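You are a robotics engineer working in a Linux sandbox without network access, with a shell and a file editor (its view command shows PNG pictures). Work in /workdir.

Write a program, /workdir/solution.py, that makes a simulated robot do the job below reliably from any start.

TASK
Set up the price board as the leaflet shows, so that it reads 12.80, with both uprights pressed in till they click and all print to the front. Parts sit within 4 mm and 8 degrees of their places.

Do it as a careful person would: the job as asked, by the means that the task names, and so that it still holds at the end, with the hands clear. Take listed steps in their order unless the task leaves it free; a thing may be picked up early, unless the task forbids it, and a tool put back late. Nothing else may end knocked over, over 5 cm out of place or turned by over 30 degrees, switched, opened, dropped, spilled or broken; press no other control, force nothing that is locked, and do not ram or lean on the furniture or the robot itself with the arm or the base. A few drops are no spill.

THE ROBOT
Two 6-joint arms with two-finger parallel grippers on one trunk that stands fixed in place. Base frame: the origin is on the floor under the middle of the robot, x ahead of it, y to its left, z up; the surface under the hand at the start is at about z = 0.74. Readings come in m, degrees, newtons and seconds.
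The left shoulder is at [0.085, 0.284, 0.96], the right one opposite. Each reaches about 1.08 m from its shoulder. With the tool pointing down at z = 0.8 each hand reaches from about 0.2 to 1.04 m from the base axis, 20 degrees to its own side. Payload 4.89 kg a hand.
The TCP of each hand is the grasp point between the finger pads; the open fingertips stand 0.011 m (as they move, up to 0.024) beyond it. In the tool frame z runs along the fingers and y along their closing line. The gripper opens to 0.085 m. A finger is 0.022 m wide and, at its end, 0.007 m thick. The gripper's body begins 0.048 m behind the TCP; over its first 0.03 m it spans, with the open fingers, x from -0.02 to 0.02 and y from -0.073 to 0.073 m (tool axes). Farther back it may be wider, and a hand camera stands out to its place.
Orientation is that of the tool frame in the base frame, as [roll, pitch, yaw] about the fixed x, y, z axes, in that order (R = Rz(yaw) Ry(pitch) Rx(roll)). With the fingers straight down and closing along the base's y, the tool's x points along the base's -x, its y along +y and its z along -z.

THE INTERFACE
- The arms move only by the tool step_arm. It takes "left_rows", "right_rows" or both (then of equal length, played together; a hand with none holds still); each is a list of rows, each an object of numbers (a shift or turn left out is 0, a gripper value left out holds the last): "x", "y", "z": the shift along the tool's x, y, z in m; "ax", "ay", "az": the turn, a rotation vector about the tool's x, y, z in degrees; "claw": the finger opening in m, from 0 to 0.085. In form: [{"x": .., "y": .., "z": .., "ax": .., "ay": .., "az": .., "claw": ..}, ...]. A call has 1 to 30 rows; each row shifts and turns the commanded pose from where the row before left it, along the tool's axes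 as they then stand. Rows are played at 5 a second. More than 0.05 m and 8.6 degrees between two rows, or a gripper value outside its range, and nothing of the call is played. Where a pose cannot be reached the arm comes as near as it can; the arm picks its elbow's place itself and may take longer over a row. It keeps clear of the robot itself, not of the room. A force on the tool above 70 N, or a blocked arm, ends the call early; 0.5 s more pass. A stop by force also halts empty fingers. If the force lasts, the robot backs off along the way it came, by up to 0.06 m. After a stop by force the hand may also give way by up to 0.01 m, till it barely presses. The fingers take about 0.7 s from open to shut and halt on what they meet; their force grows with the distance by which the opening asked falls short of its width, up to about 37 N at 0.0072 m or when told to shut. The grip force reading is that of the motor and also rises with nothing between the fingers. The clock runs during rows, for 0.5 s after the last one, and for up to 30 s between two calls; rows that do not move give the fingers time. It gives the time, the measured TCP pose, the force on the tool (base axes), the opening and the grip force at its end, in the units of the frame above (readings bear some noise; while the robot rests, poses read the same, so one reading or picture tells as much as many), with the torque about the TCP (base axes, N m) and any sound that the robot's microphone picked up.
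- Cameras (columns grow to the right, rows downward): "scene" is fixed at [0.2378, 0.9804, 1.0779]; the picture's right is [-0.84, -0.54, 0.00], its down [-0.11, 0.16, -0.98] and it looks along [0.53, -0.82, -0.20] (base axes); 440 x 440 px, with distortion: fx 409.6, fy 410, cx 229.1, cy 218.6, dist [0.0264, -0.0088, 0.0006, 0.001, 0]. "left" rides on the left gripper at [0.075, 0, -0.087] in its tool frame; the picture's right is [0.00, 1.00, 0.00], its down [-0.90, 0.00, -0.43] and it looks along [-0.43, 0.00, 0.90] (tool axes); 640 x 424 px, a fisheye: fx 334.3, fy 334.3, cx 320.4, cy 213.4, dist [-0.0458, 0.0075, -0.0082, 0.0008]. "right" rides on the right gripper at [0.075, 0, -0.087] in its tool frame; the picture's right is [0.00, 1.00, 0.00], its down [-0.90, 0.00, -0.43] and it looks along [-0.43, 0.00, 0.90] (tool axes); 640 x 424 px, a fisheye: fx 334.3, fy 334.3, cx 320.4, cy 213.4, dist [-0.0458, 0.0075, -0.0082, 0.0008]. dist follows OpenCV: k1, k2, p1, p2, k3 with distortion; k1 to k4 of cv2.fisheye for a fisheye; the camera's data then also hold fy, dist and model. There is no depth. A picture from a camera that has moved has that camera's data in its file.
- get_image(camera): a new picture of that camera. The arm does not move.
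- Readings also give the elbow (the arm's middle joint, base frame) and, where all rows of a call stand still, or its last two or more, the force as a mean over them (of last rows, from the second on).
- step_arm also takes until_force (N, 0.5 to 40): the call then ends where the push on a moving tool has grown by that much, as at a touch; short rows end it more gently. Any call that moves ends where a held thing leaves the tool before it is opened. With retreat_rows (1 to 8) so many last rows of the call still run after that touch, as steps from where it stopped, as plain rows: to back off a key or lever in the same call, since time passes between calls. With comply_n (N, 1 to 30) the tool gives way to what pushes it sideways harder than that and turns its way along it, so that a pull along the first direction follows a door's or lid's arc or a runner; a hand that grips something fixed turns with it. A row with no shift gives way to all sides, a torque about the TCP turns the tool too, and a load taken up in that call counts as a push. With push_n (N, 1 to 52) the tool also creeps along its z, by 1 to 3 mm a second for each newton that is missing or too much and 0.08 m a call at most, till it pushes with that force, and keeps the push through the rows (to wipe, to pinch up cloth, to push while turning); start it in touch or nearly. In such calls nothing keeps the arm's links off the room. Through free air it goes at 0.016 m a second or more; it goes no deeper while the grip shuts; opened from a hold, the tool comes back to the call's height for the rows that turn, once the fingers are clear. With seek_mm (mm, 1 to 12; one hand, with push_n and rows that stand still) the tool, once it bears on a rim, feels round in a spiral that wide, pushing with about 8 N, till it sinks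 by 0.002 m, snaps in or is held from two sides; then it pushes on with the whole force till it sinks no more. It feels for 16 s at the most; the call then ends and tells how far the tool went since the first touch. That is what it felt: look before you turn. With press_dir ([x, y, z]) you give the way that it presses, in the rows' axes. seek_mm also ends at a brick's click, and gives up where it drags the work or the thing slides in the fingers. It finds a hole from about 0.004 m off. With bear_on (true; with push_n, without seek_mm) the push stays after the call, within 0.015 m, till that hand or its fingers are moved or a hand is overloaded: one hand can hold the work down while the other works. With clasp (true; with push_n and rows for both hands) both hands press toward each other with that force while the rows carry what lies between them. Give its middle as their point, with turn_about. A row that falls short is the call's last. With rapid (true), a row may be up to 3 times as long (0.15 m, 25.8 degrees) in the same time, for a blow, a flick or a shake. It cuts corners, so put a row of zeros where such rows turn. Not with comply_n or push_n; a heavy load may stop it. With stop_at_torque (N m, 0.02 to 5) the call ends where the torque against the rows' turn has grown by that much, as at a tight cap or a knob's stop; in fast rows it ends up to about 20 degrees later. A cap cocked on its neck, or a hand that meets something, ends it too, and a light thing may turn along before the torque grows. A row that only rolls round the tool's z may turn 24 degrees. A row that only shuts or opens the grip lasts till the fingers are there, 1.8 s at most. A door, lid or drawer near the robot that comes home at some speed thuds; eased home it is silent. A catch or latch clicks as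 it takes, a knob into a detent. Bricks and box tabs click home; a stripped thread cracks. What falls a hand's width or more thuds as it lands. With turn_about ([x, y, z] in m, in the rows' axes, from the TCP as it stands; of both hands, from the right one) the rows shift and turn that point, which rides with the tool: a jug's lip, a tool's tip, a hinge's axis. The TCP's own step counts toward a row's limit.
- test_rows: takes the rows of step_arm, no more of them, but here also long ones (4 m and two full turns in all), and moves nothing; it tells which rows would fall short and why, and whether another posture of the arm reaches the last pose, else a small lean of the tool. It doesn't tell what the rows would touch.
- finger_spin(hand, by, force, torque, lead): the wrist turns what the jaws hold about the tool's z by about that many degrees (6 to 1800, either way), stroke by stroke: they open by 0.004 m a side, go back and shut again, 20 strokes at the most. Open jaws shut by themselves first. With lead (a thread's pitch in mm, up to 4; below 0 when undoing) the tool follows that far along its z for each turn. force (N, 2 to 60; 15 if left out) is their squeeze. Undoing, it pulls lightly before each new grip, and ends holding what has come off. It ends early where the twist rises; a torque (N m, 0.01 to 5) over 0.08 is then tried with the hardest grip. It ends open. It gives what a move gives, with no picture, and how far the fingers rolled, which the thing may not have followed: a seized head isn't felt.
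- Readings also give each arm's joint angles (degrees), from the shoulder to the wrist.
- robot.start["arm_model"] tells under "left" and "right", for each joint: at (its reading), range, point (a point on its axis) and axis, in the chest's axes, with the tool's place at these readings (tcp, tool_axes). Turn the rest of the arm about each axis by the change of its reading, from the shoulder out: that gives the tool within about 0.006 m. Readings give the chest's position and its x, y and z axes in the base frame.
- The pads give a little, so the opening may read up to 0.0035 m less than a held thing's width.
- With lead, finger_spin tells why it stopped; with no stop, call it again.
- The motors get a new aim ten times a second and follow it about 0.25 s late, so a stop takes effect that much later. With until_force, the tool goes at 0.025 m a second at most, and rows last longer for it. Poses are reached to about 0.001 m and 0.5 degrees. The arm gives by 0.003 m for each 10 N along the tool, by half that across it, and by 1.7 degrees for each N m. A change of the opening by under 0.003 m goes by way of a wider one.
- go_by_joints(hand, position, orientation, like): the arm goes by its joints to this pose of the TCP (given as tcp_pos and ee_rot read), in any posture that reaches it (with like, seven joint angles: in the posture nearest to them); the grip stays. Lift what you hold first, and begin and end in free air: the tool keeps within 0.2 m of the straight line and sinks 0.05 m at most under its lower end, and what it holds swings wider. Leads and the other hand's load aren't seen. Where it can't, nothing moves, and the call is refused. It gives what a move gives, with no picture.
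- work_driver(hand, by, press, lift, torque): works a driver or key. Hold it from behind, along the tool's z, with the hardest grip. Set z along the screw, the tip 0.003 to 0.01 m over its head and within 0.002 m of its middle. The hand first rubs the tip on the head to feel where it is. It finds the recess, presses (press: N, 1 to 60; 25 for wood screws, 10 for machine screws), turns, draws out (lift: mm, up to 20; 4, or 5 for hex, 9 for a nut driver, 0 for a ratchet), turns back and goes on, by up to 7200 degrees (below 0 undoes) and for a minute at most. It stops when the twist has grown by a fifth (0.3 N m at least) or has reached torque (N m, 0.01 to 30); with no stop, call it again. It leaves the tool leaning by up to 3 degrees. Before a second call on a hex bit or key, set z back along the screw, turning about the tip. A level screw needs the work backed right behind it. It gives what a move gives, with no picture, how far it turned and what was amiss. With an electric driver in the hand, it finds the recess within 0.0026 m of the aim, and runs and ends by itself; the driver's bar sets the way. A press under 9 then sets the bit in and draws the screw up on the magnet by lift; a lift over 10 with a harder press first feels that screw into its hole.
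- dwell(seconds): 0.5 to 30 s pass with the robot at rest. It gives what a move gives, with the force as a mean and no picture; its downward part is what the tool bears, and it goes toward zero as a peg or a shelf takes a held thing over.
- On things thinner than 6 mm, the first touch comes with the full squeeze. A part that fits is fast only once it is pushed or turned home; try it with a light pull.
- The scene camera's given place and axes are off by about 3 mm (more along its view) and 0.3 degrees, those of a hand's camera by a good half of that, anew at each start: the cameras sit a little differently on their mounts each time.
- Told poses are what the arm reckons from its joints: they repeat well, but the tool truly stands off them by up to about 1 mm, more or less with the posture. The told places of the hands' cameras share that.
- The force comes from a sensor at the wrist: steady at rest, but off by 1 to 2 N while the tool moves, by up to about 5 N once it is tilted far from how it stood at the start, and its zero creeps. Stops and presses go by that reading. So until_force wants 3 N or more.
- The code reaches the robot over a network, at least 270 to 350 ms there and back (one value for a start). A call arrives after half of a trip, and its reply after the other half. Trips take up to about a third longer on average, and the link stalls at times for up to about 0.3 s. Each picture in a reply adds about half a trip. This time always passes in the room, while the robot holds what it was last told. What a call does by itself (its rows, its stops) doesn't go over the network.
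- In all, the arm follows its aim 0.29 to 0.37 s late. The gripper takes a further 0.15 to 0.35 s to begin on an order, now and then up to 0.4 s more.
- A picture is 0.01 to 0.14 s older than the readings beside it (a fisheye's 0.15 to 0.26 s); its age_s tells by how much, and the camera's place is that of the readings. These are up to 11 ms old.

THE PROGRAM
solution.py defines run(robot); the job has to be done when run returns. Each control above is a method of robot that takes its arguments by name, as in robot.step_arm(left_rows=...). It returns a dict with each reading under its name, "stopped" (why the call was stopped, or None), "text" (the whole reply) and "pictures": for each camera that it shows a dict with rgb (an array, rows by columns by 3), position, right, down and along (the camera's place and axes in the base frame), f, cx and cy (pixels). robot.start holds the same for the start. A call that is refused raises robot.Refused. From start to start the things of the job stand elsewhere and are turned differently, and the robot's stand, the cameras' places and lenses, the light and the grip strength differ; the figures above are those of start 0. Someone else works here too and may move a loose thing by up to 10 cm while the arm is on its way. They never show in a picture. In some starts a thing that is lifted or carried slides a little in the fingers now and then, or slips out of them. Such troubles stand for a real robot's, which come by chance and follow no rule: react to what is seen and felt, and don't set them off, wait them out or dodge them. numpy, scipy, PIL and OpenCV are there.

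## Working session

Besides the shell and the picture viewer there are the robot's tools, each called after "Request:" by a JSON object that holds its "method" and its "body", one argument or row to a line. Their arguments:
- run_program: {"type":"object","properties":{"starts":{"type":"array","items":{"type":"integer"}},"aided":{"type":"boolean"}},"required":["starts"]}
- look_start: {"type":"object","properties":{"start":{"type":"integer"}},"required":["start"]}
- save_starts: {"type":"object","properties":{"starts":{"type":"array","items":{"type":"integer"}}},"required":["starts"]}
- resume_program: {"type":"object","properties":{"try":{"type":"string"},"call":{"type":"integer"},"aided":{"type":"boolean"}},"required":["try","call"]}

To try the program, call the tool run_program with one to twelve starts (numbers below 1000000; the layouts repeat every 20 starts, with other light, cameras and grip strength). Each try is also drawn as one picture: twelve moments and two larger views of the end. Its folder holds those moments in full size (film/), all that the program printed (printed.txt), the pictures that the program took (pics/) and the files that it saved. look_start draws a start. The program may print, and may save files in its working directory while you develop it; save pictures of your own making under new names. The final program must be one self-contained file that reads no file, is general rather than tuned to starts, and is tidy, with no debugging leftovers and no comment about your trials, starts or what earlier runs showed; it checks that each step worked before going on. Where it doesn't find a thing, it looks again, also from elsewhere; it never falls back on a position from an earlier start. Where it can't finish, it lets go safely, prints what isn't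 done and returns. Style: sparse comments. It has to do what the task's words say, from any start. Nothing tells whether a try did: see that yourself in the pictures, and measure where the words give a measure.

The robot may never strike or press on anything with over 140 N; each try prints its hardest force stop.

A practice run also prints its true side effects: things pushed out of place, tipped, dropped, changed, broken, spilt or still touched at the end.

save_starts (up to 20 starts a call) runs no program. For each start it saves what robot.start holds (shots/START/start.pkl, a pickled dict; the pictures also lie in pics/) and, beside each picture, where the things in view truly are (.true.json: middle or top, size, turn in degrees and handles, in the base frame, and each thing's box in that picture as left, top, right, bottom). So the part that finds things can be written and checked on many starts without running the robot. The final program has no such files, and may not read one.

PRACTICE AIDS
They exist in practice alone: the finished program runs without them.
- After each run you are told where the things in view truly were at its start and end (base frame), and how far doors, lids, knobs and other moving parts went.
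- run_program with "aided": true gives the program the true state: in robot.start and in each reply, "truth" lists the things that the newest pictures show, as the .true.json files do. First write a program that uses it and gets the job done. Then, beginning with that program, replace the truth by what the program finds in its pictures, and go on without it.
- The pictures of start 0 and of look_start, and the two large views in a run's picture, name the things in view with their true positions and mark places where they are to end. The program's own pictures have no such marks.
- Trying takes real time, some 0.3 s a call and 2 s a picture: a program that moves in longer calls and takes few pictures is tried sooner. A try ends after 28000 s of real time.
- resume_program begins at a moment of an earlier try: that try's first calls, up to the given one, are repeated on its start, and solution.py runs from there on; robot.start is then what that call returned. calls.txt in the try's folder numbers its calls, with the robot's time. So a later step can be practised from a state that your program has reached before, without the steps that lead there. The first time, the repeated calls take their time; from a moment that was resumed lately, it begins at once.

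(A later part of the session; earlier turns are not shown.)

```bash
cd /workdir && cat src/a_geom.py src/b_shapes.py src/c_vision.py
```

```text
"""Sets up the price board: tiles 1 2 8 0 and unit, two uprights, two panels, top rail, star."""
import contextlib
import copy
import dataclasses
import functools
import itertools

import cv2
import numpy as np
from scipy.ndimage import gaussian_filter1d
from scipy.optimize import linear_sum_assignment
from scipy.spatial.distance import cdist
from scipy.spatial.transform import Rotation

MM = 0.001
DEG = np.pi / 180
UP = np.array([0.0, 0.0, 1.0])


# ---------------------------------------------------------------- poses (4 x 4 matrices)

def shift(x=0.0, y=0.0, z=0.0):
    T = np.eye(4)
    T[:3, 3] = x, y, z
    return T


def at(x=0.0, y=0.0, z=0.0):
    return shift(x * MM, y * MM, z * MM)


def turn(x=0.0, y=0.0, z=0.0):
    T = np.eye(4)
    T[:3, :3] = Rotation.from_euler('xyz', [x, y, z], degrees=True).as_matrix()
    return T


def twist(v):
    T = shift(*v[:3])
    T[:3, :3] = Rotation.from_rotvec(v[3:]).as_matrix()
    return T


def untwist(T):
    return np.r_[T[:3, 3], Rotation.from_matrix(T[:3, :3]).as_rotvec()]


def inv(T):
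    return np.linalg.inv(T)


def apply(T, points):
    return np.asarray(points, float) @ T[:3, :3].T + T[:3, 3]


def dot(a, b):
    return (a * b).sum(-1)


def yaw_of(T):
    return np.arctan2(T[1, 0], T[0, 0]) / DEG


def wrap(angle, period=360.0):
    return (angle + period / 2) % period - period / 2


def planar(x, y, yaw, z):
    return shift(x, y, z) @ turn(z=yaw)


def flat(T):
    return np.array([T[0, 3], T[1, 3], yaw_of(T)])


def apart(A, B):
    d = untwist(inv(A) @ B)
    return np.linalg.norm(d[:3]), np.linalg.norm(d[3:]) / DEG


def lattice(*axes):
    return list(itertools.product(*axes))


DOWN = turn(y=180)


# ---------------------------------------------------------------- shapes (mm; x to the right, y to the back, z up)

REDDER, YELLOWER, BLUER, ORANGER = (0.9, -0.6, -0.3), (0.45, 0.35, -0.8), (-0.8, 0.0, 0.8), (0.8, -0.2, -0.6)
DARKER, LIGHTER, ANY = (-0.33,) * 3, (0.33,) * 3, (0, 0, 0)
FAR = 0.06


class Shape:
    """Boxes that hide things, and edges to fit. An edge's tint is how its inner side differs from the outer;
    on an edge between two faces it holds only where one of them is turned away."""

    def __init__(self):
        self.boxes = np.zeros((0, 2, 3))
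        self.edges = np.zeros((0, 2, 3))
        self.faces = np.zeros((0, 2, 3))
        self.inward = np.zeros((0, 3))
        self.tints = np.zeros((0, 3))

    def edge(self, a, b, inward=(0, 0, 0), tint=ANY, faces=((0, 0, 0),) * 2):
        self.edges = np.r_[self.edges, [np.array([a, b]) * MM]]
        self.faces = np.r_[self.faces, [faces]]
        self.inward = np.r_[self.inward, [inward]]
        self.tints = np.r_[self.tints, [tint]]
        return self

    def rect(self, xs, ys, z, tint=ANY):
        for x, side in zip(sorted(xs), (1, -1)):
            self.edge((x, ys[0], z), (x, ys[1], z), (side, 0, 0), tint)
        for y, side in zip(sorted(ys), (1, -1)):
            self.edge((xs[0], y, z), (xs[1], y, z), (0, side, 0), tint)
        return self

    def solid(self, xs, ys, zs):
        self.boxes = np.r_[self.boxes, [np.sort(np.array([xs, ys, zs]), axis=1).T * MM]]
        return self

    def box(self, xs, ys, zs, tint=ANY, foot=True, top=True):
        ends = np.sort(np.array([xs, ys, zs], float), axis=1)
        for axis, i, j in itertools.product(range(3), (0, 1), (0, 1)):
            u, v = (axis + 1) % 3, (axis + 2) % 3
            points = np.zeros((2, 3))
            points[:, axis], points[:, u], points[:, v] = ends[axis], ends[u, i], ends[v, j]
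            faces = np.eye(3)[[u, v]] * [[2 * i - 1], [2 * j - 1]]
            if (foot or faces[:, 2].min() >= 0) and (top or faces[:, 2].max() <= 0):
                self.edge(*points, -faces.sum(0), tint, faces)
        return self.solid(xs, ys, zs)

    def add(self, other, offset):
        self.boxes = np.r_[self.boxes, other.boxes + np.multiply(offset, MM)]
        self.edges = np.r_[self.edges, other.edges + np.multiply(offset, MM)]
        for name in ('faces', 'inward', 'tints'):
            setattr(self, name, np.r_[getattr(self, name), getattr(other, name)])
        return self

    def distance(self, points):
        """Each point's distance from the nearest box, below 0 inside."""
        over = np.maximum(self.boxes[:, 0] - points[..., None, :], points[..., None, :] - self.boxes[:, 1])
        return (np.linalg.norm(np.maximum(over, 0), axis=-1) + np.minimum(over.max(-1), 0)).min(-1)

    def nearest(self, points):
        """The least distance of any of the points, FAR at most."""
        points = points[np.all((points > self.bounds[0] - FAR) & (points < self.bounds[1] + FAR), axis=1)]
        return self.distance(points).min(initial=FAR)

    def skin(self):
        """Points all over the boxes, closer together on the small ones."""
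        found = [np.unique(self.edges.reshape(-1, 3), axis=0)]
        for low, high in self.boxes:
            spacing = np.clip(np.median(high - low) / 4, 0.006, 0.02)
            points = np.array(lattice(*[np.linspace(a, b, 2 + int((b - a) / spacing)) for a, b in zip(low, high)]))
            found.append(points[((points == low) | (points == high)).any(1)])
        return np.vstack(found)

    def bounds(self):
        points = np.vstack([self.boxes.reshape(-1, 3), self.edges.reshape(-1, 3)])
        return np.array([points.min(0), points.max(0)])

    @property
    def middle(self):
        return self.bounds.mean(0)

    @property
    def size(self):
        return self.bounds[1] - self.bounds[0]

    def patches(self, size):
        """Middles, outward normals and areas of patches that cover the boxes."""
        found = []
        for box, axis, side in itertools.product(self.boxes, range(3), (0, 1)):
            counts = np.where(np.arange(3) == axis, 1, np.ceil((box[1] - box[0]) / size)).astype(int)
            steps = (box[1] - box[0]) / counts
            middles = box[0] + (np.array(list(np.ndindex(*counts))) + 0.5) * steps
            middles[:, axis] = box[side, axis]
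            found += [(*m, *np.eye(3)[axis] * (2 * side - 1), steps.prod() / steps[axis]) for m in middles]
        found = np.array(found)
        return found[:, :3], found[:, 3:6], found[:, 6]

    def hides(self, eye, points):
        if not len(self.boxes) or not len(points):
            return np.zeros(len(points), bool)
        way = points - eye
        way[np.abs(way) < 1e-9] = 1e-9
        t = (self.boxes + np.array([[0.02], [-0.02]]) * MM - eye) / way[:, None, None, :]
        enter, leave = t.min(2).max(2), t.max(2).min(2)
        return ((enter < leave) & (enter < 1) & (leave > 0)).any(1)


def gap(A, a, B, b):
    """The distance between the shapes a and b at the poses A and B, FAR at most."""
    T = inv(B) @ A
    if np.linalg.norm(apply(T, a.middle) - b.middle) > (np.linalg.norm(a.size) + np.linalg.norm(b.size)) / 2 + FAR:
        return FAR
    least = b.nearest(apply(T, a.skin))
    return least if least == FAR else min(least, a.nearest(apply(inv(T), b.skin)))


def span(middle, size):
    return middle - size / 2, middle + size / 2


def tip_depth(width):
    """How far the fingertips stand beyond the TCP."""
    return np.sqrt(0.057 ** 2 - (width / 2 - 0.006) ** 2) - 0.0327


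def sag(tool, pose, shape):
    """How far a held part could slide down and still be in the fingers."""
    return np.clip(apply(pose, shape.skin)[:, 2].max() - apply(tool, (0, 0, 0.024))[2], 0, 0.11)


@functools.lru_cache(None)
def gripper_shape(width):
    half, tip = width / MM / 2, tip_depth(width) / MM
    s = Shape().solid((-39, 39), (-44, 44), (-250, -72)).solid((-22, 22), (-74, 74), (-80, -47))
    s.solid((58, 95), (-20, 20), (-125, -92))
    for side in (-1, 1):
        s.solid((-11.5, 11.5), (side * half, side * (half + 9)), (tip - 22, tip + 0.5))
        s.solid((-11.5, 11.5), (side * half, side * (half + 15)), (tip - 45, tip - 12))
        s.solid((-20, 20), (side * (half * 0.6 + 1), side * (half + 36)), (-50, tip - 36))
    return s


def open_fingers_shape():
    s = Shape()
    for k in (-1, 1):
        s.edge((10.6, k * 44.45, -26.6), (10.6, k * 44.45, 10.1), (0, k, 0), LIGHTER)
        s.edge((10.6, k * 49.7, -26.6), (10.6, k * 49.7, -2), (0, -k, 0), LIGHTER)
        s.edge((10.6, k * 44.45, -26.6), (10.6, k * 49.7, -26.6), (0, 0, 1), LIGHTER)
        s.edge((10.6, k * 42.6, 10.1), (10.6, k * 49.7, 10.1), (0, 0, -1), DARKER)
        s.edge((10.6, k * 42.6, 10.1), (-10.6, k * 42.6, 10.1), (0, 0, -1), DARKER)
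        s.edge((-10.6, k * 42.6, 10.1), (-10.6, k * 42.6, -26.6), (0, k, 0), DARKER)
    return s


PLATE_TOP, STRIP_Y, STRIP_TOP = 14, -40, 34
SLOTS = (-98.2, -52.1, 4.1, 50.2, 98.2)
SOCKET_X, SOCKET_Y, SOCKET_TOP, GROOVE_FOOT = 112.2, 35.4, 42, 68
RACK_PLACES = [(x, y) for y in (-110.3, -20.3, 69.7) for x in (-66, 0, 66)]


def base_shape():
    s = Shape().solid(span(0, 266), span(0, 126), (0, PLATE_TOP - 0.5)).rect(span(0, 270), span(0, 129.8), 11.5, DARKER)
    s.box(span(0, 250.5), span(STRIP_Y, 18.2), (PLATE_TOP, STRIP_TOP), REDDER)
    s.box(span(-24, 9.1), span(STRIP_Y, 4.1), (STRIP_TOP, 48), YELLOWER, foot=False)
    for x in SLOTS:
        s.rect(span(x, 43.6), span(STRIP_Y, 7), STRIP_TOP, DARKER)
    for x in (-SOCKET_X, SOCKET_X):
        s.box(span(x, 36), span(SOCKET_Y, 30), (PLATE_TOP, SOCKET_TOP), foot=False)
        s.rect(span(x, 24.6), span(SOCKET_Y, 18.3), SOCKET_TOP, DARKER)
    return s


def plate_shape(width, height, tint):
    return Shape().box(span(0, width), span(0, 4), (0, height), tint)


def upright_shape():
    s = Shape().box(span(0, 20), span(0, 14), (2, 198), top=False)
    for k in (-1, 1):
        s.edge((-8.7, 6.7 * k, 199), (8.7, 6.7 * k, 199), faces=((0, k, 0), (0, 0, 1)))
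        for y in (-2.3, 2.3):
            s.edge((10 * k, y, GROOVE_FOOT), (10 * k, y, 188), (0, -y, 0), DARKER, ((k, 0, 0), (-k, 0, 0)))
    return s


def rail_shape():
    return Shape().box(span(0, 256), span(0, 24), (0, 22)).rect(span(0, 28.6), span(0, 6.5), 22, DARKER)


def star_shape():
    s = Shape().box(span(0, 24), span(0, 3), (0, 24), ORANGER, top=False)
    s.solid(span(0, 48), span(0, 3), (30, 82)).solid(span(0, 69), span(0, 3), span(56, 4))
    rim = [np.array([r * np.cos(k * np.pi / 14), 0, r * np.sin(k * np.pi / 14)])
           for k, r in zip(range(-4, 19), itertools.cycle((35.5, 30)))]
    for a, b in zip(rim, rim[1:]):
        inward = np.cross((0, -1, 0), b - a)
        s.edge(a + (0, 0, 56), b + (0, 0, 56), inward / np.linalg.norm(inward), ORANGER)
    return s


def figure_rack_shape():
    s = Shape().rect(span(0, 220), span(0, 280), 8).solid(span(0, 216), span(0, 276), (0, 6))
    for x, y in RACK_PLACES[1::3]:
        s.box(span(x, 188), span(y, 17), (8, 24), foot=False)
    return s


def frame_rack_shape():
    s = Shape().rect(span(0, 280), span(0, 290), 8, BLUER).solid(span(0, 276), span(0, 286), (0, 7))
    s.box(span(0, 160), span(107, 32), (8, 34), foot=False)
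    for x, y in itertools.product((-70, 70), (-45, 30)):
        s.solid(span(x, 22), span(y, 16), (8, 22))
    return s


def leaflet_zone():
    """Where the leaflet may stand, from the figure rack."""
    s = Shape()
    for step in range(4):
        s.solid(span(0, 460), (200 + 35 * step, 450), (80 * step, 80 * step + 70))
    return s


def arc(x, z, radius_x, radius_z, first=0, last=360):
    return [(x + radius_x * np.cos(a), z + radius_z * np.sin(a)) for a in np.linspace(first, last, 24) * DEG]


STROKES = {'0': [arc(0, 42, 11, 17.5)],
           '1': [[(-7, 52), (3, 59), (3, 25)]],
           '2': [arc(0, 50, 10, 9.5, 165, -30) + [(-10, 26), (11, 26)]],
           '4': [[(6, 25), (6, 59), (-11, 35), (13, 35)]],
           '7': [[(-11, 58), (11, 58), (-3, 25)]],
           '8': [arc(0, 51, 9.5, 8.5), arc(0, 34.5, 11, 10)]}

BASE, FIGURE_RACK, FRAME_RACK, LEAFLET_ZONE = base_shape(), figure_rack_shape(), frame_rack_shape(), leaflet_zone()
TILE, UNIT = plate_shape(40, 66, YELLOWER), plate_shape(40, 66, ANY)
NAME_PANEL, OFFER_PANEL = plate_shape(214, 74, ANY), plate_shape(214, 40, REDDER)
UPRIGHT, RAIL, STAR = upright_shape(), rail_shape(), star_shape()



@dataclasses.dataclass
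class Mark:
    """Print or a recess that tells which way a part is turned: points on a face, and their log colours.
    A shiny groove has no colours of its own; it shows by not being plain."""
    points: np.ndarray
    normal: np.ndarray
    shades: np.ndarray = None


def face_points(middle, size):
    return np.array(lattice(*[np.linspace(*span(m, s), 1 + int(s / 1.2)) for m, s in zip(middle, size)])) * MM


def recess(middle, size, surround, normal):
    points = face_points(middle, surround)
    inside = np.all(np.abs(points / MM - middle) <= np.divide(size, 2) + 0.01, axis=1)
    return Mark(points, np.array(normal), np.outer(inside, [-0.4] * 3))


MARKS = {UPRIGHT: [Mark(face_points((10 * k, 0, 162), (0, 8.5, 48)), np.array((k, 0, 0))) for k in (-1, 1)],
         RAIL: [recess((0, 0, 22), (28.6, 6.5, 0), (42, 18, 0), UP)]
         + [recess((SOCKET_X * k, 0, 0), (22, 16, 0), (29, 22, 0), -UP) for k in (-1, 1)]}


def turnings(shape):
    """The ways in which a part may be turned with the same outline."""
    ways = {UPRIGHT: [turn(), turn(x=180)], RAIL: [turn(x=a) for a in (0, 90, 180, 270)], STAR: [turn(), turn(z=180)]}
    return [shift(*shape.middle) @ way @ shift(*-shape.middle)
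            for way in ways.get(shape, [turn(), turn(x=180), turn(y=180), turn(z=180)])]

# ---------------------------------------------------------------- pictures and edge fitting

class View:
    """A picture with its camera. `screens` are (pose, shape) pairs that hide what lies behind them."""

    def __init__(self, picture, pose=None, screens=()):
        self.rgb = picture['rgb'].astype(np.float32)
        self.focal = np.array([picture['f'], picture.get('fy', picture['f'])])
        self.centre = np.array([picture['cx'], picture['cy']])
        self.dist = np.asarray(picture.get('dist', np.zeros(5)), float)
        self.fisheye = picture.get('model') == 'fisheye'
        self.pose = camera_pose(picture) if pose is None else pose
        self.screens = list(screens)

    def project(self, points, pose=None):
        q = apply(inv(self.pose if pose is None else pose), points)
        r = np.hypot(q[..., 0], q[..., 1]) + 1e-12
        angle = np.arctan2(r, q[..., 2])
        k = self.dist
        if self.fisheye:
            a = np.minimum(angle, 1.3) ** 2
            rho = angle * (1 + a * (k[0] + a * (k[1] + a * (k[2] + a * k[3]))))
        else:
            t = np.tan(np.minimum(angle, 1.0))
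            rho = t * (1 + t * t * (k[0] + t * t * k[1]))
        return self.centre + self.focal * q[..., :2] * (rho / r)[..., None]

    def inside(self, uv, margin=4):
        h, w = self.rgb.shape[:2]
        ok = (uv[..., 0] > margin) & (uv[..., 0] < w - margin) & (uv[..., 1] > margin) & (uv[..., 1] < h - margin)
        return ok & (np.linalg.norm((uv - self.centre) / self.focal, axis=-1) < 0.94)

    def rays(self, uv):
        """Unit directions (base frame) of these pixels."""
        angles = np.linspace(0, 1.25 if self.fisheye else 0.95, 400)
        radii = self.project(np.c_[np.sin(angles), 0 * angles, np.cos(angles)], np.eye(4))[:, 0] - self.centre[0]
        d = (uv - self.centre) / self.focal
        r = np.linalg.norm(d, axis=-1, keepdims=True) + 1e-9
        angle = np.interp(r, radii / self.focal[0], angles)
        return np.concatenate([d / r * np.sin(angle), np.cos(angle)], -1) @ self.pose[:3, :3].T

    def sample(self, uv, image=None):
        image = self.rgb if image is None else image
        flat = uv.reshape(-1, 2).astype(np.float32)
        grid = np.pad(flat, ((0, -len(flat) % 512), (0, 0))).reshape(-1, 512, 2)
        out = cv2.remap(image, grid, None, cv2.INTER_CUBIC, borderMode=cv2.BORDER_REPLICATE)
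        return out.reshape((-1,) + image.shape[2:])[:len(flat)].reshape(uv.shape[:-1] + image.shape[2:])

    def clear(self, points, others=()):
        """Which points are in the picture with nothing known in front of them."""
        ok = self.inside(self.project(points))
        for pose, shape in self.screens + list(others):
            ok[ok] = ~shape.hides(apply(inv(pose), self.pose[:3, 3]), apply(inv(pose), points[ok]))
        return ok


def camera_pose(picture):
    T = shift(*picture['position'])
    T[:3, :3] = Rotation.from_matrix(np.array([picture[k] for k in ('right', 'down', 'along')]).T).as_matrix()
    return T


class Body:
    """A shape at a pose, free by `play` (mm and degrees, along and about the axes of `pivot`)."""

    def __init__(self, shape, pose, play=(0,) * 6, pivot=np.eye(4), reach=8):
        self.shape, self.pose, self.pivot, self.reach = shape, pose, pivot, reach
        self.play = np.array(play, float) * np.repeat([MM, DEG], 3)
        self.match = 0.0
        self.seen = 0

    def moved(self, v):
        return self.pose @ self.pivot @ twist(v) @ inv(self.pivot)


class Trace:
    """Short pieces of a body's edges in one view, with the picture's contrast across each piece."""
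    STEP = 0.5

    def __init__(self, view, body, others, reach):
        self.view, self.body = view, body
        shape = body.shape
        ends = apply(body.pose, shape.edges)
        pixels = np.linalg.norm(np.diff(view.project(ends), axis=1)[:, 0], axis=1)
        count = np.where(pixels > 6, np.clip(np.round(pixels / 12), 1, 30), 0).astype(int)
        self.edge = np.repeat(np.arange(len(ends)), count)
        index = np.arange(len(self.edge)) - np.repeat(np.cumsum(count) - count, count)
        trim = np.minimum(2.0 / np.maximum(pixels, 1), 0.3)[self.edge, None]
        along = trim + (1 - 2 * trim) * (index[:, None] + np.linspace(0.1, 0.9, 5)) / count[self.edge, None]
        a, b = shape.edges[self.edge, 0, None], shape.edges[self.edge, 1, None]
        local = a + (b - a) * along[..., None]
        world = apply(body.pose, local)
        ok = view.clear(world[:, ::2].reshape(-1, 3), others).reshape(-1, 3).all(1)
        self.edge, self.along, self.local = self.edge[ok], along[ok, 2], local[ok, 2]
        self.size = len(self.edge)
        if not self.size:
            return
        uv = view.project(world[ok])
        tangent = uv[:, -1] - uv[:, 0]
        self.normal = tangent[:, ::-1] * [-1, 1] / np.linalg.norm(tangent, axis=1, keepdims=True)
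        self.uv = uv[:, 2]
        self.offsets = np.arange(-reach - 3, reach + 3.01, self.STEP)
        across = self.offsets[:, None] * self.normal[:, None, None, :]
        profile = view.sample(uv[:, :, None, :] + across).mean(1)
        slope = gaussian_filter1d(profile, 0.7 / self.STEP, axis=1, order=1, mode='nearest') / self.STEP
        level = 25 + gaussian_filter1d(profile.mean(2), 12 / self.STEP, axis=1, mode='nearest')
        to_eye = apply(inv(body.pose), view.pose[:3, 3]) - self.local
        crease = (np.einsum('mfc,mc->mf', shape.faces[self.edge], to_eye) > 0).all(1)
        tint = shape.tints[self.edge] * ~crease[:, None]
        inward = view.project(apply(body.pose, self.local + 0.3 * MM * shape.inward[self.edge])) - self.uv
        signed = np.einsum('mtc,mc->mt', slope, tint) * np.sign((inward * self.normal).sum(1))[:, None]
        grey = slope.mean(2, keepdims=True)
        plain = np.linalg.norm(grey + 1.5 * (slope - grey), axis=2) / np.sqrt(3)
        self.contrast = np.where(tint.any(1)[:, None], np.maximum(signed, 0), plain) / level
        self.worth = self.contrast / (self.contrast + 0.04)
        self.expected = np.zeros(self.size)

    def score(self, moves):
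        """Mean worth of the pieces for each row of pixel moves along their normals."""
        i = np.clip(np.round((moves - self.offsets[0]) / self.STEP).astype(int), 0, len(self.offsets) - 1)
        return self.worth[np.arange(self.size), i].mean(-1)

    def align(self, reach, swing):
        """Best slide and turn of the whole outline in the picture."""
        steps = np.arange(-reach, reach + 0.01, 1.0)
        arm = self.uv - self.uv.mean(0)
        spin = arm[:, 0] * self.normal[:, 1] - arm[:, 1] * self.normal[:, 0]
        spin /= max(np.abs(spin).max(), 1.0)
        grid = np.array(list(itertools.product(steps, steps, np.arange(-swing, swing + 0.01, 1.0))))
        moves = grid @ np.c_[self.normal, spin].T
        self.expected = moves[np.argmax(self.score(moves) - 0.03 * (grid ** 2).sum(1) / max(reach, 1) ** 2)]

    def peaks(self, width):
        """The edge nearest to where each piece is expected, and its weight."""
        c = self.contrast
        top = np.zeros_like(c, bool)
        top[:, 1:-1] = (c[:, 1:-1] > c[:, :-2]) & (c[:, 1:-1] >= c[:, 2:])
        merit = top * self.worth * np.exp(-0.5 * ((self.offsets - self.expected[:, None]) / width) ** 2)
        i = np.clip(merit.argmax(1), 1, len(self.offsets) - 2)
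        m = np.arange(self.size)
        left, mid, right = c[m, i - 1], c[m, i], c[m, i + 1]
        fine = np.clip(0.5 * (right - left) / np.maximum(2 * mid - left - right, 1e-9), -0.5, 0.5)
        weight = np.where((merit[m, i] > 0.03) & (mid > 0.012), self.worth[m, i], 0.0)
        return self.offsets[i] + fine * self.STEP, weight


def fit(views, bodies, camera_play=(0.0, 0.0), rounds=2):
    """Moves bodies and cameras, each within its play, till the bodies' edges lie on those in the pictures."""
    items = list(bodies) + list(views)
    play = np.concatenate([b.play for b in bodies] + [np.repeat(np.multiply(camera_play, [MM, DEG]), 3)] * len(views))
    prior = np.diag(np.ones(len(play)))
    total = np.zeros(len(play))
    normal = prior
    for lap in range(rounds):
        solids = [(b.pose, b.shape) for b in bodies]
        traces = [Trace(v, b, solids, 2 * b.reach if lap == 0 else 3)
                  for v in views for b in bodies if len(b.shape.edges)]
        traces = [t for t in traces if t.size >= 3]
        if not traces:
            break
        blocks = []
        for t in traces:
            if lap == 0:
                t.align(t.body.reach, t.body.reach // 2 if t.body.play[3:].max() > 0.5 * DEG else 0)
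            J = np.zeros((t.size, len(play)))
            world = apply(t.body.pose, t.local)
            for k, e in enumerate(np.eye(6) * 1e-5):
                J[:, 6 * items.index(t.body) + k] = \
                    ((t.view.project(apply(t.body.moved(e), t.local)) - t.uv) * t.normal).sum(1)
                J[:, 6 * items.index(t.view) + k] = \
                    ((t.view.project(world, t.view.pose @ twist(e)) - t.uv) * t.normal).sum(1)
            blocks.append(J * play / 1e-5)
        J = np.vstack(blocks)
        for width in (2.0, 1.5, 1.0, 0.8) if lap == 0 else (1.2, 0.9, 0.7):
            found, weight = map(np.concatenate, zip(*[t.peaks(width) for t in traces]))
            miss = found - np.concatenate([t.expected for t in traces])
            for _ in range(3):
                w = weight / (1 + (miss / (0.6 * width)) ** 2) / 0.7 ** 2
                normal = J.T @ (J * w[:, None]) + prior
                x = np.linalg.solve(normal, J.T @ (w * found) - total)
                miss = found - J @ x
            for t, block in zip(traces, blocks):
                t.expected = block @ x
        total += x
        good = np.split((np.abs(miss) < 1.0) & (weight > 0.3), np.cumsum([t.size for t in traces])[:-1])
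        for b in bodies:
            own = np.concatenate([g for t, g in zip(traces, good) if t.body is b] + [np.zeros(0, bool)])
            b.seen, b.match = int(own.sum()), own.sum() / max(len(own), 1)
        for item, v in zip(items, (x * play).reshape(-1, 6)):
            item.pose = item.moved(v) if isinstance(item, Body) else item.pose @ twist(v)
    spread = np.sqrt(np.diag(np.linalg.inv(normal))) * play
    for b, s in zip(bodies, spread.reshape(-1, 6)):
        b.spread = s / np.repeat([MM, DEG], 3)
```

```bash
cd /workdir && cat src/d_search.py src/d_wide.py src/e_robot.py
```

```text
# ---------------------------------------------------------------- finding things by their colours

CELL = 0.004
TABLE_AREA = (0.32, 1.32), (-0.8, 0.8)


def ramp(value, zero, one):
    return np.clip((value - zero) / (one - zero), 0, 1)


def colour_maps(view, table):
    """For each colour a map from -1 (absent) to 1, measured against the table's colour; 0 behind the hands."""
    if hasattr(view, 'maps'):
        return view.maps
    h, w = view.rgb.shape[:2]
    coarse = np.stack(np.meshgrid(np.arange(1.5, w, 4), np.arange(1.5, h, 4)), -1)
    rays = view.rays(coarse).reshape(-1, 3)
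    spots = view.pose[:3, 3] + rays * np.clip((table - view.pose[2, 3]) / np.minimum(rays[:, 2:], -1e-3), 0, 2)
    free = view.clear(spots).reshape(coarse.shape[:2])
    log = np.log(cv2.GaussianBlur(view.rgb, (0, 0), 0.7) + 8)
    ground = log[2::4, 2::4][free & ((spots[:, 0] > 0.5) & (spots[:, 0] < 1.15)).reshape(free.shape)]
    if len(ground) < 100:
        ground = log[2::4, 2::4].reshape(-1, 3)
    ground = ground[np.ptp(ground, axis=1) < 0.35]
    ground = ground[ground[:, 1] >= np.percentile(ground[:, 1], 90) - 0.35]
    r, g, b = np.moveaxis(log - np.median(ground, axis=0), -1, 0)
    light = (r + g + b) / 3
    grey = ramp(np.maximum(np.abs(r - g), np.abs(r - b)), 0.42, 0.28)
    maps = dict(red=ramp(r - g, 0.5, 0.75) * ramp(g - b, 0.45, 0.3),
                orange=ramp(r - g, 0.4, 0.6) * ramp(g - b, 0.3, 0.45),
                yellow=ramp(g - b, 0.3, 0.55) * ramp(r - g, 0.55, 0.4),
                blue=ramp(b - r, 0.25, 0.45),
                dark=ramp(light, -0.4, -0.65) * grey,
                pale=ramp(light, -0.6, -0.4) * grey)
    free = cv2.erode(cv2.resize(free.astype(np.uint8), (w, h), interpolation=cv2.INTER_NEAREST), np.ones((7, 7)))
    view.maps = {name: ((2 * m - 1) * free).astype(np.float32) for name, m in maps.items()}
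    view.free = free.astype(np.float32)
    return view.maps


def colour_at(views, table, colour, points):
    """The colour map's mean over the views at these points; 0 where none of them sees."""
    total, count = np.zeros(points.shape[:-1], np.float32), np.zeros(points.shape[:-1], np.float32)
    for view in views:
        layer = colour_maps(view, table)[colour]
        uv = view.project(points)
        u, v = np.moveaxis(np.clip(np.round(uv), 0, np.array(layer.shape[::-1]) - 1).astype(int), -1, 0)
        seen = view.inside(uv)
        total += layer[v, u] * seen
        count += view.free[v, u] * seen
    return total / np.maximum(count, 1)


def search(views, table, pattern, yaws, near=None, radius=0.15, count=1):
    """The best (score, pose) pairs for a pattern: a list of (colour, weight, height, points), in mm."""
    area = TABLE_AREA if near is None else [span(c, 2 * radius + 0.4) for c in near[:2]]
    xs, ys = (np.arange(*limits, CELL) for limits in area)
    grid = np.stack(np.meshgrid(xs, ys, [table], indexing='ij'), -1)[:, :, 0]
    layers = {key: np.pad(colour_at(views, table, key[0], grid + UP * key[1] * MM), 60)
              for key in {(colour, height) for colour, _, height, _ in pattern}}
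    scores = np.zeros((len(yaws), len(xs), len(ys)), np.float32)
    for score, yaw in zip(scores, yaws):
        for colour, weight, height, points in pattern:
            cells = np.round(np.array(points) * MM @ turn(z=yaw)[:2, :2].T / CELL).astype(int) + 60
            part = sum(layers[colour, height][i:i + len(xs), j:j + len(ys)] for i, j in cells)
            score += part * (weight / len(points))
    scores /= sum(abs(part[1]) for part in pattern)
    if near is not None:
        scores[:, np.linalg.norm(grid[..., :2] - near[:2], axis=-1) > radius] = -1
    found = []
    for _ in range(count):
        k, i, j = np.unravel_index(scores.argmax(), scores.shape)
        k0, i0, j0 = max(k - 3, 0), max(i - 6, 0), max(j - 6, 0)
        peak = np.maximum(scores[k0:k + 4, i0:i + 7, j0:j + 7] - scores[k, i, j] + 0.03, 0)
        dk, di, dj = np.tensordot(np.indices(peak.shape), peak, 3) / peak.sum()
        yaw = yaws[k0] + dk * (yaws[1] - yaws[0])
        found.append((float(scores[k, i, j]), planar(xs[i0] + di * CELL, ys[j0] + dj * CELL, yaw, table)))
        scores[:, max(i - 15, 0):i + 16, max(j - 15, 0):j + 16] = -1
    return found


def frame_points(half_x, half_y):
    t = np.linspace(-0.95, 0.95, 9)
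    return lattice(t * half_x, (-half_y, half_y)) + lattice((-half_x, half_x), t * half_y)


BASE_PATTERN = [('red', 3, 30, lattice(np.linspace(-120, 120, 15), (-45, -35))),
                ('red', -1, 30, lattice(np.linspace(-110, 110, 7), (-70, -12))),
                ('red', -0.5, 30, lattice((-138, 138), (-44, -36))),
                ('dark', 2, 12, lattice(np.linspace(-126, 126, 9), (0, 30, 57))),
                ('dark', -1, 12, frame_points(147, 77))]
FRAME_RACK_PATTERN = [('blue', 2, 8, frame_points(134, 139)), ('blue', -2, 8, frame_points(148, 153)),
                      ('blue', 1, 8, lattice(np.linspace(-100, 100, 5), (-75, -15, 70)))]
FIGURE_RACK_PATTERN = [('yellow', 1, z, [(x + dx, y) for x, y in RACK_PLACES[:6] for dx in (-16, 16)])
                       for z in (30, 45, 60, 73)]
FIGURE_RACK_PATTERN += [('yellow', -0.5, 73, [(x + dx, y + 16) for x, y in RACK_PLACES[:6] for dx in (-12, 12)]),
                        ('orange', 0.7, 45, lattice((-12, 12), (70,))), ('orange', 0.3, 90, lattice((-8, 8), (70,)))]
RAIL_PATTERN = [('dark', 3, 24, lattice(np.linspace(-122, 122, 15), (-7, 7))),
                ('dark', -2, 24, lattice(np.linspace(-120, 120, 9), (-34, 34))),
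                ('dark', -0.6, 24, lattice((-144, 144), (-4, 4)))]



# ---------------------------------------------------------------- wide searches for a part that has slid or fallen

def depth_map(view, solids):
    """The distance to the nearest of the (pose, shape) solids at each pixel; infinite where there is none."""
    h, w = view.rgb.shape[:2]
    rays = view.rays(np.stack(np.meshgrid(np.arange(0.5, w, 2), np.arange(0.5, h, 2)), -1)).reshape(-1, 3)
    depth = np.full(len(rays), np.inf, np.float32)
    for pose, shape in solids:
        eye, local = apply(inv(pose), view.pose[:3, 3]), rays @ pose[:3, :3] + 1e-12
        for box in shape.boxes - eye:
            middle, radius = box.mean(0), np.linalg.norm(box[1] - box[0]) / 2
            limit = middle @ middle - radius ** 2
            near = np.flatnonzero(local @ middle > (np.sqrt(limit) if limit > 0 else -np.inf))
            t = box[:, None] / local[near]
            enter, leave = t.min(0).max(1), t.max(0).min(1)
            hit = (enter < leave) & (enter > 0)
            depth[near[hit]] = np.minimum(depth[near[hit]], enter[hit])
    return cv2.resize(depth.reshape(h // 2, w // 2), (w, h), interpolation=cv2.INTER_NEAREST)


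class Probe:
    """A view with the distance to what is known at each pixel."""

    def __init__(self, view, solids):
        self.view, self.eye = view, view.pose[:3, 3]
        self.depth = depth_map(view, view.screens + list(solids))

    def pixels(self, points, slack=0.004):
        """Row and column of each point, and whether it can be seen."""
        uv = self.view.project(points)
        u, v = np.moveaxis(np.clip(np.round(uv), 0, np.array(self.depth.shape[::-1]) - 1).astype(int), -1, 0)
        return uv, (v, u), self.view.inside(uv) & (np.linalg.norm(points - self.eye, axis=-1) < self.depth[v, u] + slack)


def carry(poses, vectors, w=1):
    """Points (w = 1) or directions (w = 0) as they lie at each of the poses."""
    return vectors @ poses[:, :3, :3].transpose(0, 2, 1) + w * poses[:, None, :3, 3]


def random_turns(count, rng):
    poses = np.tile(np.eye(4), (count, 1, 1))
    poses[:, :3, :3] = Rotation.from_quat(rng.normal(size=(count, 4))).as_matrix()
    return poses


def scatter(poses, spread, pivot, rng):
    """Each pose shifted and turned about the pivot at random (mm and degrees)."""
    v = rng.normal(size=(len(poses), 6)) * spread * np.repeat([MM, DEG], 3)
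    moves = np.tile(np.eye(4), (len(poses), 1, 1))
    moves[:, :3, :3], moves[:, :3, 3] = Rotation.from_rotvec(v[:, 3:]).as_matrix(), v[:, :3]
    return poses @ shift(*pivot) @ moves @ shift(*-pivot)


def climb(score, poses, spread, pivot, keep=40, laps=10, tries=20):
    """The best poses climb the score by shrinking random steps. Returns scores and poses, best first."""
    rng = np.random.default_rng(0)
    scores = np.concatenate([score(poses[i:i + 1000]) for i in range(0, len(poses), 1000)])
    for lap in range(laps):
        order = np.argsort(-scores)[:keep if lap < laps // 2 else max(keep // 3, 1)]
        scores, poses = scores[order], poses[order]
        trials = scatter(np.repeat(poses, tries, axis=0), np.multiply(spread, 0.8 ** lap), pivot, rng)
        results = score(trials).reshape(-1, tries)
        best = results.argmax(1) + tries * np.arange(len(poses))
        better = results.max(1) > scores
        scores[better], poses[better] = results.max(1)[better], trials[best][better]
    order = np.argsort(-scores)
    return scores[order], poses[order]


def edge_scorer(probes, shape, blur=1.4):
    """A function that rates poses by how much of the shape's outline lies on edges in the pictures."""
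    lengths = np.linalg.norm(shape.edges[:, 1] - shape.edges[:, 0], axis=1)
    counts = np.clip(np.round(lengths / 0.006), 1, 10).astype(int)
    edge = np.repeat(np.arange(len(counts)), counts)
    along = np.concatenate([(np.arange(n) + 0.5) / n for n in counts])[:, None]
    ways = (shape.edges[:, 1] - shape.edges[:, 0])[edge]
    points, steps = shape.edges[edge, 0] + along * ways, ways / counts[edge, None]
    inwards, firsts, slopes = 0.3 * MM * shape.inward[edge], np.cumsum(counts) - counts, []
    for probe in probes:
        smooth = cv2.GaussianBlur(probe.view.rgb, (0, 0), blur)
        level = 25 + cv2.GaussianBlur(smooth.mean(2), (0, 0), 8)
        slopes.append(np.stack(np.gradient(smooth, axis=(1, 0)), -1) / level[..., None, None])

    def score(poses):
        world, total = carry(poses, points), np.zeros(len(poses))
        for probe, slope in zip(probes, slopes):
            uv, index, seen = probe.pixels(world)
            to_eye = np.einsum('nji,nj->ni', poses[:, :3, :3], probe.eye - poses[:, :3, 3])[:, None] - points
            facing = np.einsum('mfc,nmc->nmf', shape.faces[edge], to_eye)
            way, inward = (probe.view.project(world + carry(poses, v, 0)) - uv for v in (0.1 * steps, inwards))
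            length = np.linalg.norm(way, axis=-1) + 1e-9
            way /= length[..., None]
            normal = way[..., ::-1] * [-1, 1]
            normal *= np.sign((normal * inward).sum(-1) + 1e-12)[..., None]
            across, lengthwise = (np.einsum('nmcd,nmd->nmc', slope[index], v) for v in (normal, way))
            tinted = shape.tints[edge].any(1) & ~(facing > 0).all(-1)
            contrast = np.where(tinted, (across * shape.tints[edge]).sum(-1), np.abs(across).mean(-1))
            contrast = np.maximum(contrast - 1.5 * np.abs(lengthwise).mean(-1), 0)
            weight = 10 * length * (seen & (facing >= 0).any(-1))
            shown, worth = (np.add.reduceat(v, firsts, axis=1) for v in (weight, weight * contrast / (contrast + 0.02)))
            total += (np.sqrt(shown) * (worth / (shown + 1e-9) - 0.4)).sum(1)
        return total
    return score


def slide_search(probes, shape, pose, grip):
    """The pose of a held part that may have slid and turned between the pads; `grip` is the tool in its frame."""
    rng = np.random.default_rng(0)
    score, tool = edge_scorer(probes, shape), pose @ grip
    drops = np.linspace(0, sag(tool, pose, shape), 800)
    down = tool[:3, :3] @ (-tool[2, :3] * (1, 0, 1))
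    starts = np.vstack([tool[None], scatter(np.array([shift(*down * drop) @ tool for drop in drops]), (3, 0, 3, 0, 3, 0), np.zeros(3), rng),
                        scatter(np.tile(tool, (2200, 1, 1)), (14, 0, 16, 0, 14, 0), np.zeros(3), rng)])
    scores, tools = climb(lambda poses: score(poses @ inv(grip)), starts, (4, 0.4, 4, 0, 3, 0), np.zeros(3), keep=24)
    return tools[0] @ inv(grip)


def change_map(probe, before, table, vacated):
    """From -1 where a picture is as before to 1 where it has changed; 0 where the part stood before."""
    view = probe.view
    h, w = view.rgb.shape[:2]
    rays = view.rays(np.stack(np.meshgrid(np.arange(w), np.arange(h)), -1))
    depth = np.minimum(probe.depth, np.clip((table - probe.eye[2]) / np.minimum(rays[..., 2], -1e-3), 0, 2))
    old = before.sample(before.project(probe.eye + rays * depth[..., None]))
    new, old = (np.log(cv2.GaussianBlur(np.maximum(image, 0), (0, 0), 1.0) + 15) for image in (view.rgb, old))
    new -= np.median((new - old)[::4, ::4], axis=(0, 1))
    square = np.ones((3, 3))
    step = np.maximum(new - cv2.dilate(old, square), 0) - np.maximum(cv2.erode(old, square) - new, 0)
    shadow = ramp(np.ptp(step, axis=2), 0.14, 0.07) * ramp(step.mean(2), -0.8, -0.6) * (step.mean(2) < 0)
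    changed = ramp(np.abs(step).max(2), 0.025, 0.11) * (1 - 0.35 * shadow)
    blind = cv2.dilate(np.isfinite(depth_map(view, [vacated])).astype(np.uint8), np.ones((7, 7)))
    return ((2 * changed - 1) * (1 - blind)).astype(np.float32)


def region_scorer(probes, changes, shape):
    """A function that rates poses by how much of the shape falls on what has changed: about 1 for each view."""
    points, normals, areas = shape.patches(max(0.008, shape.size.max() / 18))
    areas = areas / np.prod(np.sort(shape.size)[1:]) * 0.5 ** 2

    def score(poses):
        world, ways, total = carry(poses, points), carry(poses, normals, 0), np.zeros(len(poses))
        for probe, change in zip(probes, changes):
            _, index, seen = probe.pixels(world)
            to_eye = probe.eye - world
            cover = areas * np.maximum((ways * to_eye).sum(-1), 0) / np.linalg.norm(to_eye, axis=-1) ** 3
            total += (cover * seen * change[index]).sum(1)
        return total
    return score


def fallen_poses(probes, changes, shape, table, allowed, count=6000):
    """Random poses of the shape, most of them lying flat, at spots that have changed in several views."""
    rng, spots = np.random.default_rng(0), [np.zeros((0, 3))]
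    smooth = [cv2.blur(change, (5, 5)) for change in changes]
    for probe, change in zip(probes, smooth):
        pixels = np.argwhere(change > 0.1)[:, ::-1]
        if len(pixels):
            rays = probe.view.rays(rng.choice(pixels, 6000))
            heights = np.minimum(rng.exponential(rng.choice((0.015, 0.1), len(rays))), 0.3)
            spots.append(probe.eye + rays * ((table + heights - probe.eye[2]) / np.minimum(rays[:, 2], -0.1))[:, None])
    spots = np.vstack(spots)
    spots = spots[allowed(spots)]
    if not len(spots):
        return np.zeros((0, 4, 4))
    votes = sum(change[index] * seen for change, (_, index, seen) in zip(smooth, (p.pixels(spots) for p in probes)))
    spots = spots[np.argsort(-votes)[:1500]]
    sides = [T for T in Rotation.create_group('O').as_matrix() if np.abs(T[2]) @ shape.size < 0.03]
    lying = Rotation.from_rotvec(np.outer(rng.uniform(0, 2 * np.pi, count), UP)).as_matrix() @ rng.choice(sides, count)
    poses = random_turns(count, rng)
    poses[::2, :3, :3] = lying[::2]
    inner = shape.middle + shape.size * rng.uniform(-0.4, 0.4, (count, 3))
    poses[:, :3, 3] = rng.choice(spots, count) - np.einsum('nij,nj->ni', poses[:, :3, :3], inner)
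    return poses


def support_scorer(solids, shape, table):
    """A function that gives, for poses of the shape, minus the mm by which it floats or sinks into something."""
    points = shape.skin[np.linspace(0, len(shape.skin) - 1, 60).astype(int)]
    points = np.vstack([points] + [lattice(*box.T) for box in shape.boxes])

    def score(poses):
        world = carry(poses, points)
        least = world[..., 2].min(1) - table
        for pose, solid in solids:
            least = np.minimum(least, solid.distance(apply(inv(pose), world)).min(1))
        return -np.maximum(np.abs(least / MM - 0.5) - 1, 0)
    return score


def shades(view, points):
    """The log colours at these points, smoothed over about a millimetre."""
    blur = 1.2 * MM * view.focal[0] / np.linalg.norm(points.reshape(-1, 3).mean(0) - view.pose[:3, 3])
    return np.log(np.maximum(view.sample(view.project(points), cv2.GaussianBlur(view.rgb, (0, 0), blur)), 0) + 15)


def likeness(mark, view, pose):
    """How well the picture shows the mark on a part at this pose, up to 1; None if that face can't be seen."""
    to_eye = apply(inv(pose), view.pose[:3, 3]) - mark.points.mean(0)
    seen = view.clear(apply(pose, mark.points))
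    if mark.normal @ to_eye < 0.4 * np.linalg.norm(to_eye) or seen.mean() < 0.5:
        return None
    points, size = mark.points[seen], np.ptp(mark.points, axis=0)
    waves = np.array(lattice(*[np.arange(1 + int(s / 0.01)) / max(s, MM) for s in size]))
    shading = np.cos(np.pi * waves * (points - mark.points.min(0))[:, None]).prod(2)
    detail = np.linalg.pinv(shading, 1e-3)
    slips = np.array(lattice(*[(0,) if k else (-2, -1, 0, 1, 2) for k in mark.normal])) * MM
    found = shades(view, apply(pose, points + slips[:, None]))
    found = found - shading @ (detail @ found)
    if mark.shades is None:
        return 1 - 0.03 / (found.std((1, 2)).min() + 0.03)
    wanted = mark.shades[seen] - shading @ (detail @ mark.shades[seen])
    spread = wanted.std() * np.hypot(found.std((1, 2)), 0.3 * wanted.std())
    return max(((wanted * found).mean((1, 2)) / (spread + 1e-9)).max(), 0.0)

# ---------------------------------------------------------------- the robot

OPEN = 0.085
UPPER_ARM, FOREARM, ARM_OFFSET, WRIST_LINK, WRIST_TO_TCP = 0.425, 0.392, 0.134, 0.1, 0.242


class Trouble(Exception):
    """A step did not work."""


class Dropped(Trouble):
    """A part has left the fingers."""


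class Hand:
    def __init__(self, name, start):
        self.name = name
        self.side = 1 if name == 'left' else -1
        self.read(start)
        self.aim = self.pose
        self.claw = OPEN
        self.holds = 0.0
        self.mount = inv(self.pose) @ camera_pose(start['pictures'][name])
        self.mend = np.eye(4)
        self.mends = []
        model = start['arm_model'][name]
        self.shoulder = np.add(start['chest position'], model['point'][0])
        self.limits = np.delete(np.array(model['range'], float), 2, axis=0) + (4, -4)
        self.limits[2, 0], self.limits[4] = 14, (15, 165)

    def read(self, reply):
        self.pose = shift(*reply[self.name + '_tcp_pos']) @ turn(*reply[self.name + '_ee_rot'])
        self.force = np.array(reply[self.name + '_contact_force'])
        self.width = reply[self.name + '_width']

    def lag(self):
        """What has to be added to a pose for the arm to get there."""
        return inv(self.pose) @ self.aim

    def rows(self, path):
        steps = [untwist(inv(A) @ B) / np.repeat([1, DEG], 3) for A, B in zip(path, path[1:])]
        return [dict(zip(('x', 'y', 'z', 'ax', 'ay', 'az', 'claw'), map(float, (*step, self.claw)))) for step in steps]

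    @contextlib.contextmanager
    def supposing(self, pose):
        saved, self.pose = self.pose, pose
        try:
            yield
        finally:
            self.pose = saved

    def calibrate(self, picture):
        """Corrects the camera's told place by where it sees its own open fingers."""
        view, fingers = View(picture), Body(open_fingers_shape(), self.pose, reach=12)
        fit([view], [fingers], (2.0, 0.25), rounds=3)
        if fingers.match > 0.6:
            self.mends.append(untwist(inv(camera_pose(picture)) @ view.pose))
            self.mend = twist(np.median(self.mends, axis=0))

    def posture(self, tools):
        """The six joint angles at these poses of the tool, and the corners from the elbow to the wrist."""
        mirror = np.array([1, self.side, 1])
        x, z = tools[..., :3, 0] * mirror, tools[..., :3, 2] * mirror
        wrist = (tools[..., :3, 3] - self.shoulder) * mirror - WRIST_TO_TCP * z
        radius = np.maximum(np.hypot(wrist[..., 0], wrist[..., 1]), ARM_OFFSET)
        heading = np.arctan2(wrist[..., 1], wrist[..., 0]) + np.arcsin(ARM_OFFSET / radius)
        ahead = np.stack([np.cos(heading), np.sin(heading), 0 * heading], -1)
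        aside = np.cross(UP, ahead)
        link = np.cross(z, aside)
        link /= np.linalg.norm(link, axis=-1, keepdims=True) + 1e-12
        end = wrist - WRIST_LINK * link
        far, high = dot(end, ahead), end[..., 2]
        bend = np.arccos(np.clip((far ** 2 + high ** 2 - UPPER_ARM ** 2 - FOREARM ** 2) / (2 * UPPER_ARM * FOREARM), -1, 1))
        lift = np.arctan2(far, high) - np.arctan2(FOREARM * np.sin(bend), UPPER_ARM + FOREARM * np.cos(bend))
        pitch = (lift + bend + np.arctan2(link[..., 2], dot(link, ahead)) + 76 * DEG) % (2 * np.pi) - 76 * DEG
        swing, roll = np.arccos(np.clip(-dot(z, aside), -1, 1)), np.arctan2(-dot(x, np.cross(link, z)), -dot(x, link))
        elbow = UPPER_ARM * (np.sin(lift)[..., None] * ahead + np.cos(lift)[..., None] * UP)
        corners = np.stack([elbow, end + ARM_OFFSET * aside, end, wrist], -2) * mirror + self.shoulder
        return np.stack([-heading, lift, bend, pitch, swing, roll], -1) / DEG, corners

    def reaches(self, tools):
        """Which of these poses the arm takes without nearing a limit, stretching out or flipping."""
        joints = self.posture(tools)[0]
        return np.all((joints > self.limits[:, 0]) & (joints < self.limits[:, 1]), axis=-1)

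    def follow(self, poses, step):
        """The poses on the way from the first of these to the last; None if the arm can't follow them."""
        way = np.array([T for A, B in zip(poses, poses[1:]) for T in between(A, B, step, 15)])
        joints = self.posture(np.vstack([[poses[0]], way]))[0]
        return list(way) if self.reaches(way).all() and np.abs(np.diff(joints, axis=0)).max() < 60 else None

    def wrist(self, tool):
        """Points along the forearm and the wrist."""
        corners = self.posture(tool)[1]
        return np.vstack([np.linspace(a, b, n) for a, b, n in zip(corners, corners[1:], (8, 4, 3))])


def between(A, B, step, spin):
    """Poses on the straight way from A to B, B included."""
    way = B[:3, 3] - A[:3, 3]
    swing = untwist(inv(A) @ B)[3:]
    n = int(max(1, np.ceil(np.linalg.norm(way) / step - 1e-6), np.ceil(np.linalg.norm(swing) / DEG / spin - 1e-6)))
    return [shift(*way * i / n) @ A @ twist(np.r_[0, 0, 0, swing * i / n]) for i in range(1, n + 1)]


class Rig:
    def __init__(self, robot):
        self.robot = robot
        self.left, self.right = self.hands = [Hand(name, robot.start) for name in ('left', 'right')]
        self.reply = robot.start
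        self.clicked = False

    def other(self, hand):
        return self.left if hand is self.right else self.right

    def take(self, reply):
        self.reply = reply
        for hand in self.hands:
            hand.read(reply)
        self.clicked |= any('heard' in line and ('snap' in line or 'click' in line) for line in reply['text'].split('\n'))

    def check_holds(self):
        for hand in self.hands:
            if hand.width < 0.5 * hand.holds:
                raise Dropped(f'a part slipped out of the {hand.name} hand')

    def play(self, paths, **options):
        """Plays lists of poses, one for each hand named. Returns why it was stopped, or None."""
        while any(paths.values()):
            paths = {hand: between(hand.aim, path[0], 0.049, 8.5) + path[1:] if path else [hand.aim]
                     for hand, path in paths.items()}
            length = min(max(map(len, paths.values())), 30)
            played = {hand: ([hand.aim] + path + path[-1:] * length)[:length + 1] for hand, path in paths.items()}
            paths = {hand: path[length:] for hand, path in paths.items()}
            self.take(self.robot.step_arm(**{hand.name + '_rows': hand.rows(path) for hand, path in played.items()}, **options))
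            stopped = self.reply['stopped']
            for hand, path in played.items():
                off = apart(path[-1], hand.pose)[0]
                if stopped and "row's line" in stopped:
                    fine = [T for A, B in zip(path, path[1:]) for T in between(A, B, 0.0002, 0.2)]
                    hand.aim = min(fine, key=lambda T: np.linalg.norm((T - hand.pose)[:3] * [0.1, 0.1, 0.1, 1]))
                else:
                    hand.aim = hand.pose if stopped or off > 0.004 + 0.0004 * np.linalg.norm(hand.force) else path[-1]
                stopped = stopped or ('the arm fell short' if off > 0.025 else None)
            self.check_holds()
            if stopped:
                return stopped
        return None

    def move(self, routes, step=0.045, spin=8.0, settle=2, **options):
        paths = {}
        for hand, route in routes.items():
            legs = [between(A, B, step, spin) + [B] for A, B in zip([hand.aim] + list(route), route)
                    if not np.allclose(A, B)]
            paths[hand] = sum(legs, [])[:-1] + [route[-1]] * (settle if legs else max(settle, 1))
        return self.play(paths, **options)

    def go(self, hand, *route, claw=None, **options):
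        if claw is not None:
            hand.claw = claw
        return self.move({hand: route}, **options)

    def grip(self, hand, claw):
        self.go(hand, hand.aim, claw=claw, settle=1)

    def look(self, hand, picture=None):
        picture = picture or self.robot.get_image(camera=hand.name)['pictures'][hand.name]
        if hand.width > 0.084 and len(hand.mends) < 5:
            hand.calibrate(picture)
        screens = [(h.pose, gripper_shape(h.width)) for h in self.hands]
        return View(picture, camera_pose(picture) @ hand.mend, screens)

    def viewpoint(self, hand, eye, target, yaw=0.0):
        """The tool pose that puts the hand's camera at `eye`, looking at `target`."""
        along = np.subtract(target, eye) / np.linalg.norm(np.subtract(target, eye))
        right = turn(z=yaw)[:3, 1]
        right = right - along * (along @ right)
        right /= np.linalg.norm(right)
        T = shift(*eye)
        T[:3, :3] = np.c_[right, np.cross(along, right), along]
        return T @ inv(hand.mount)
```

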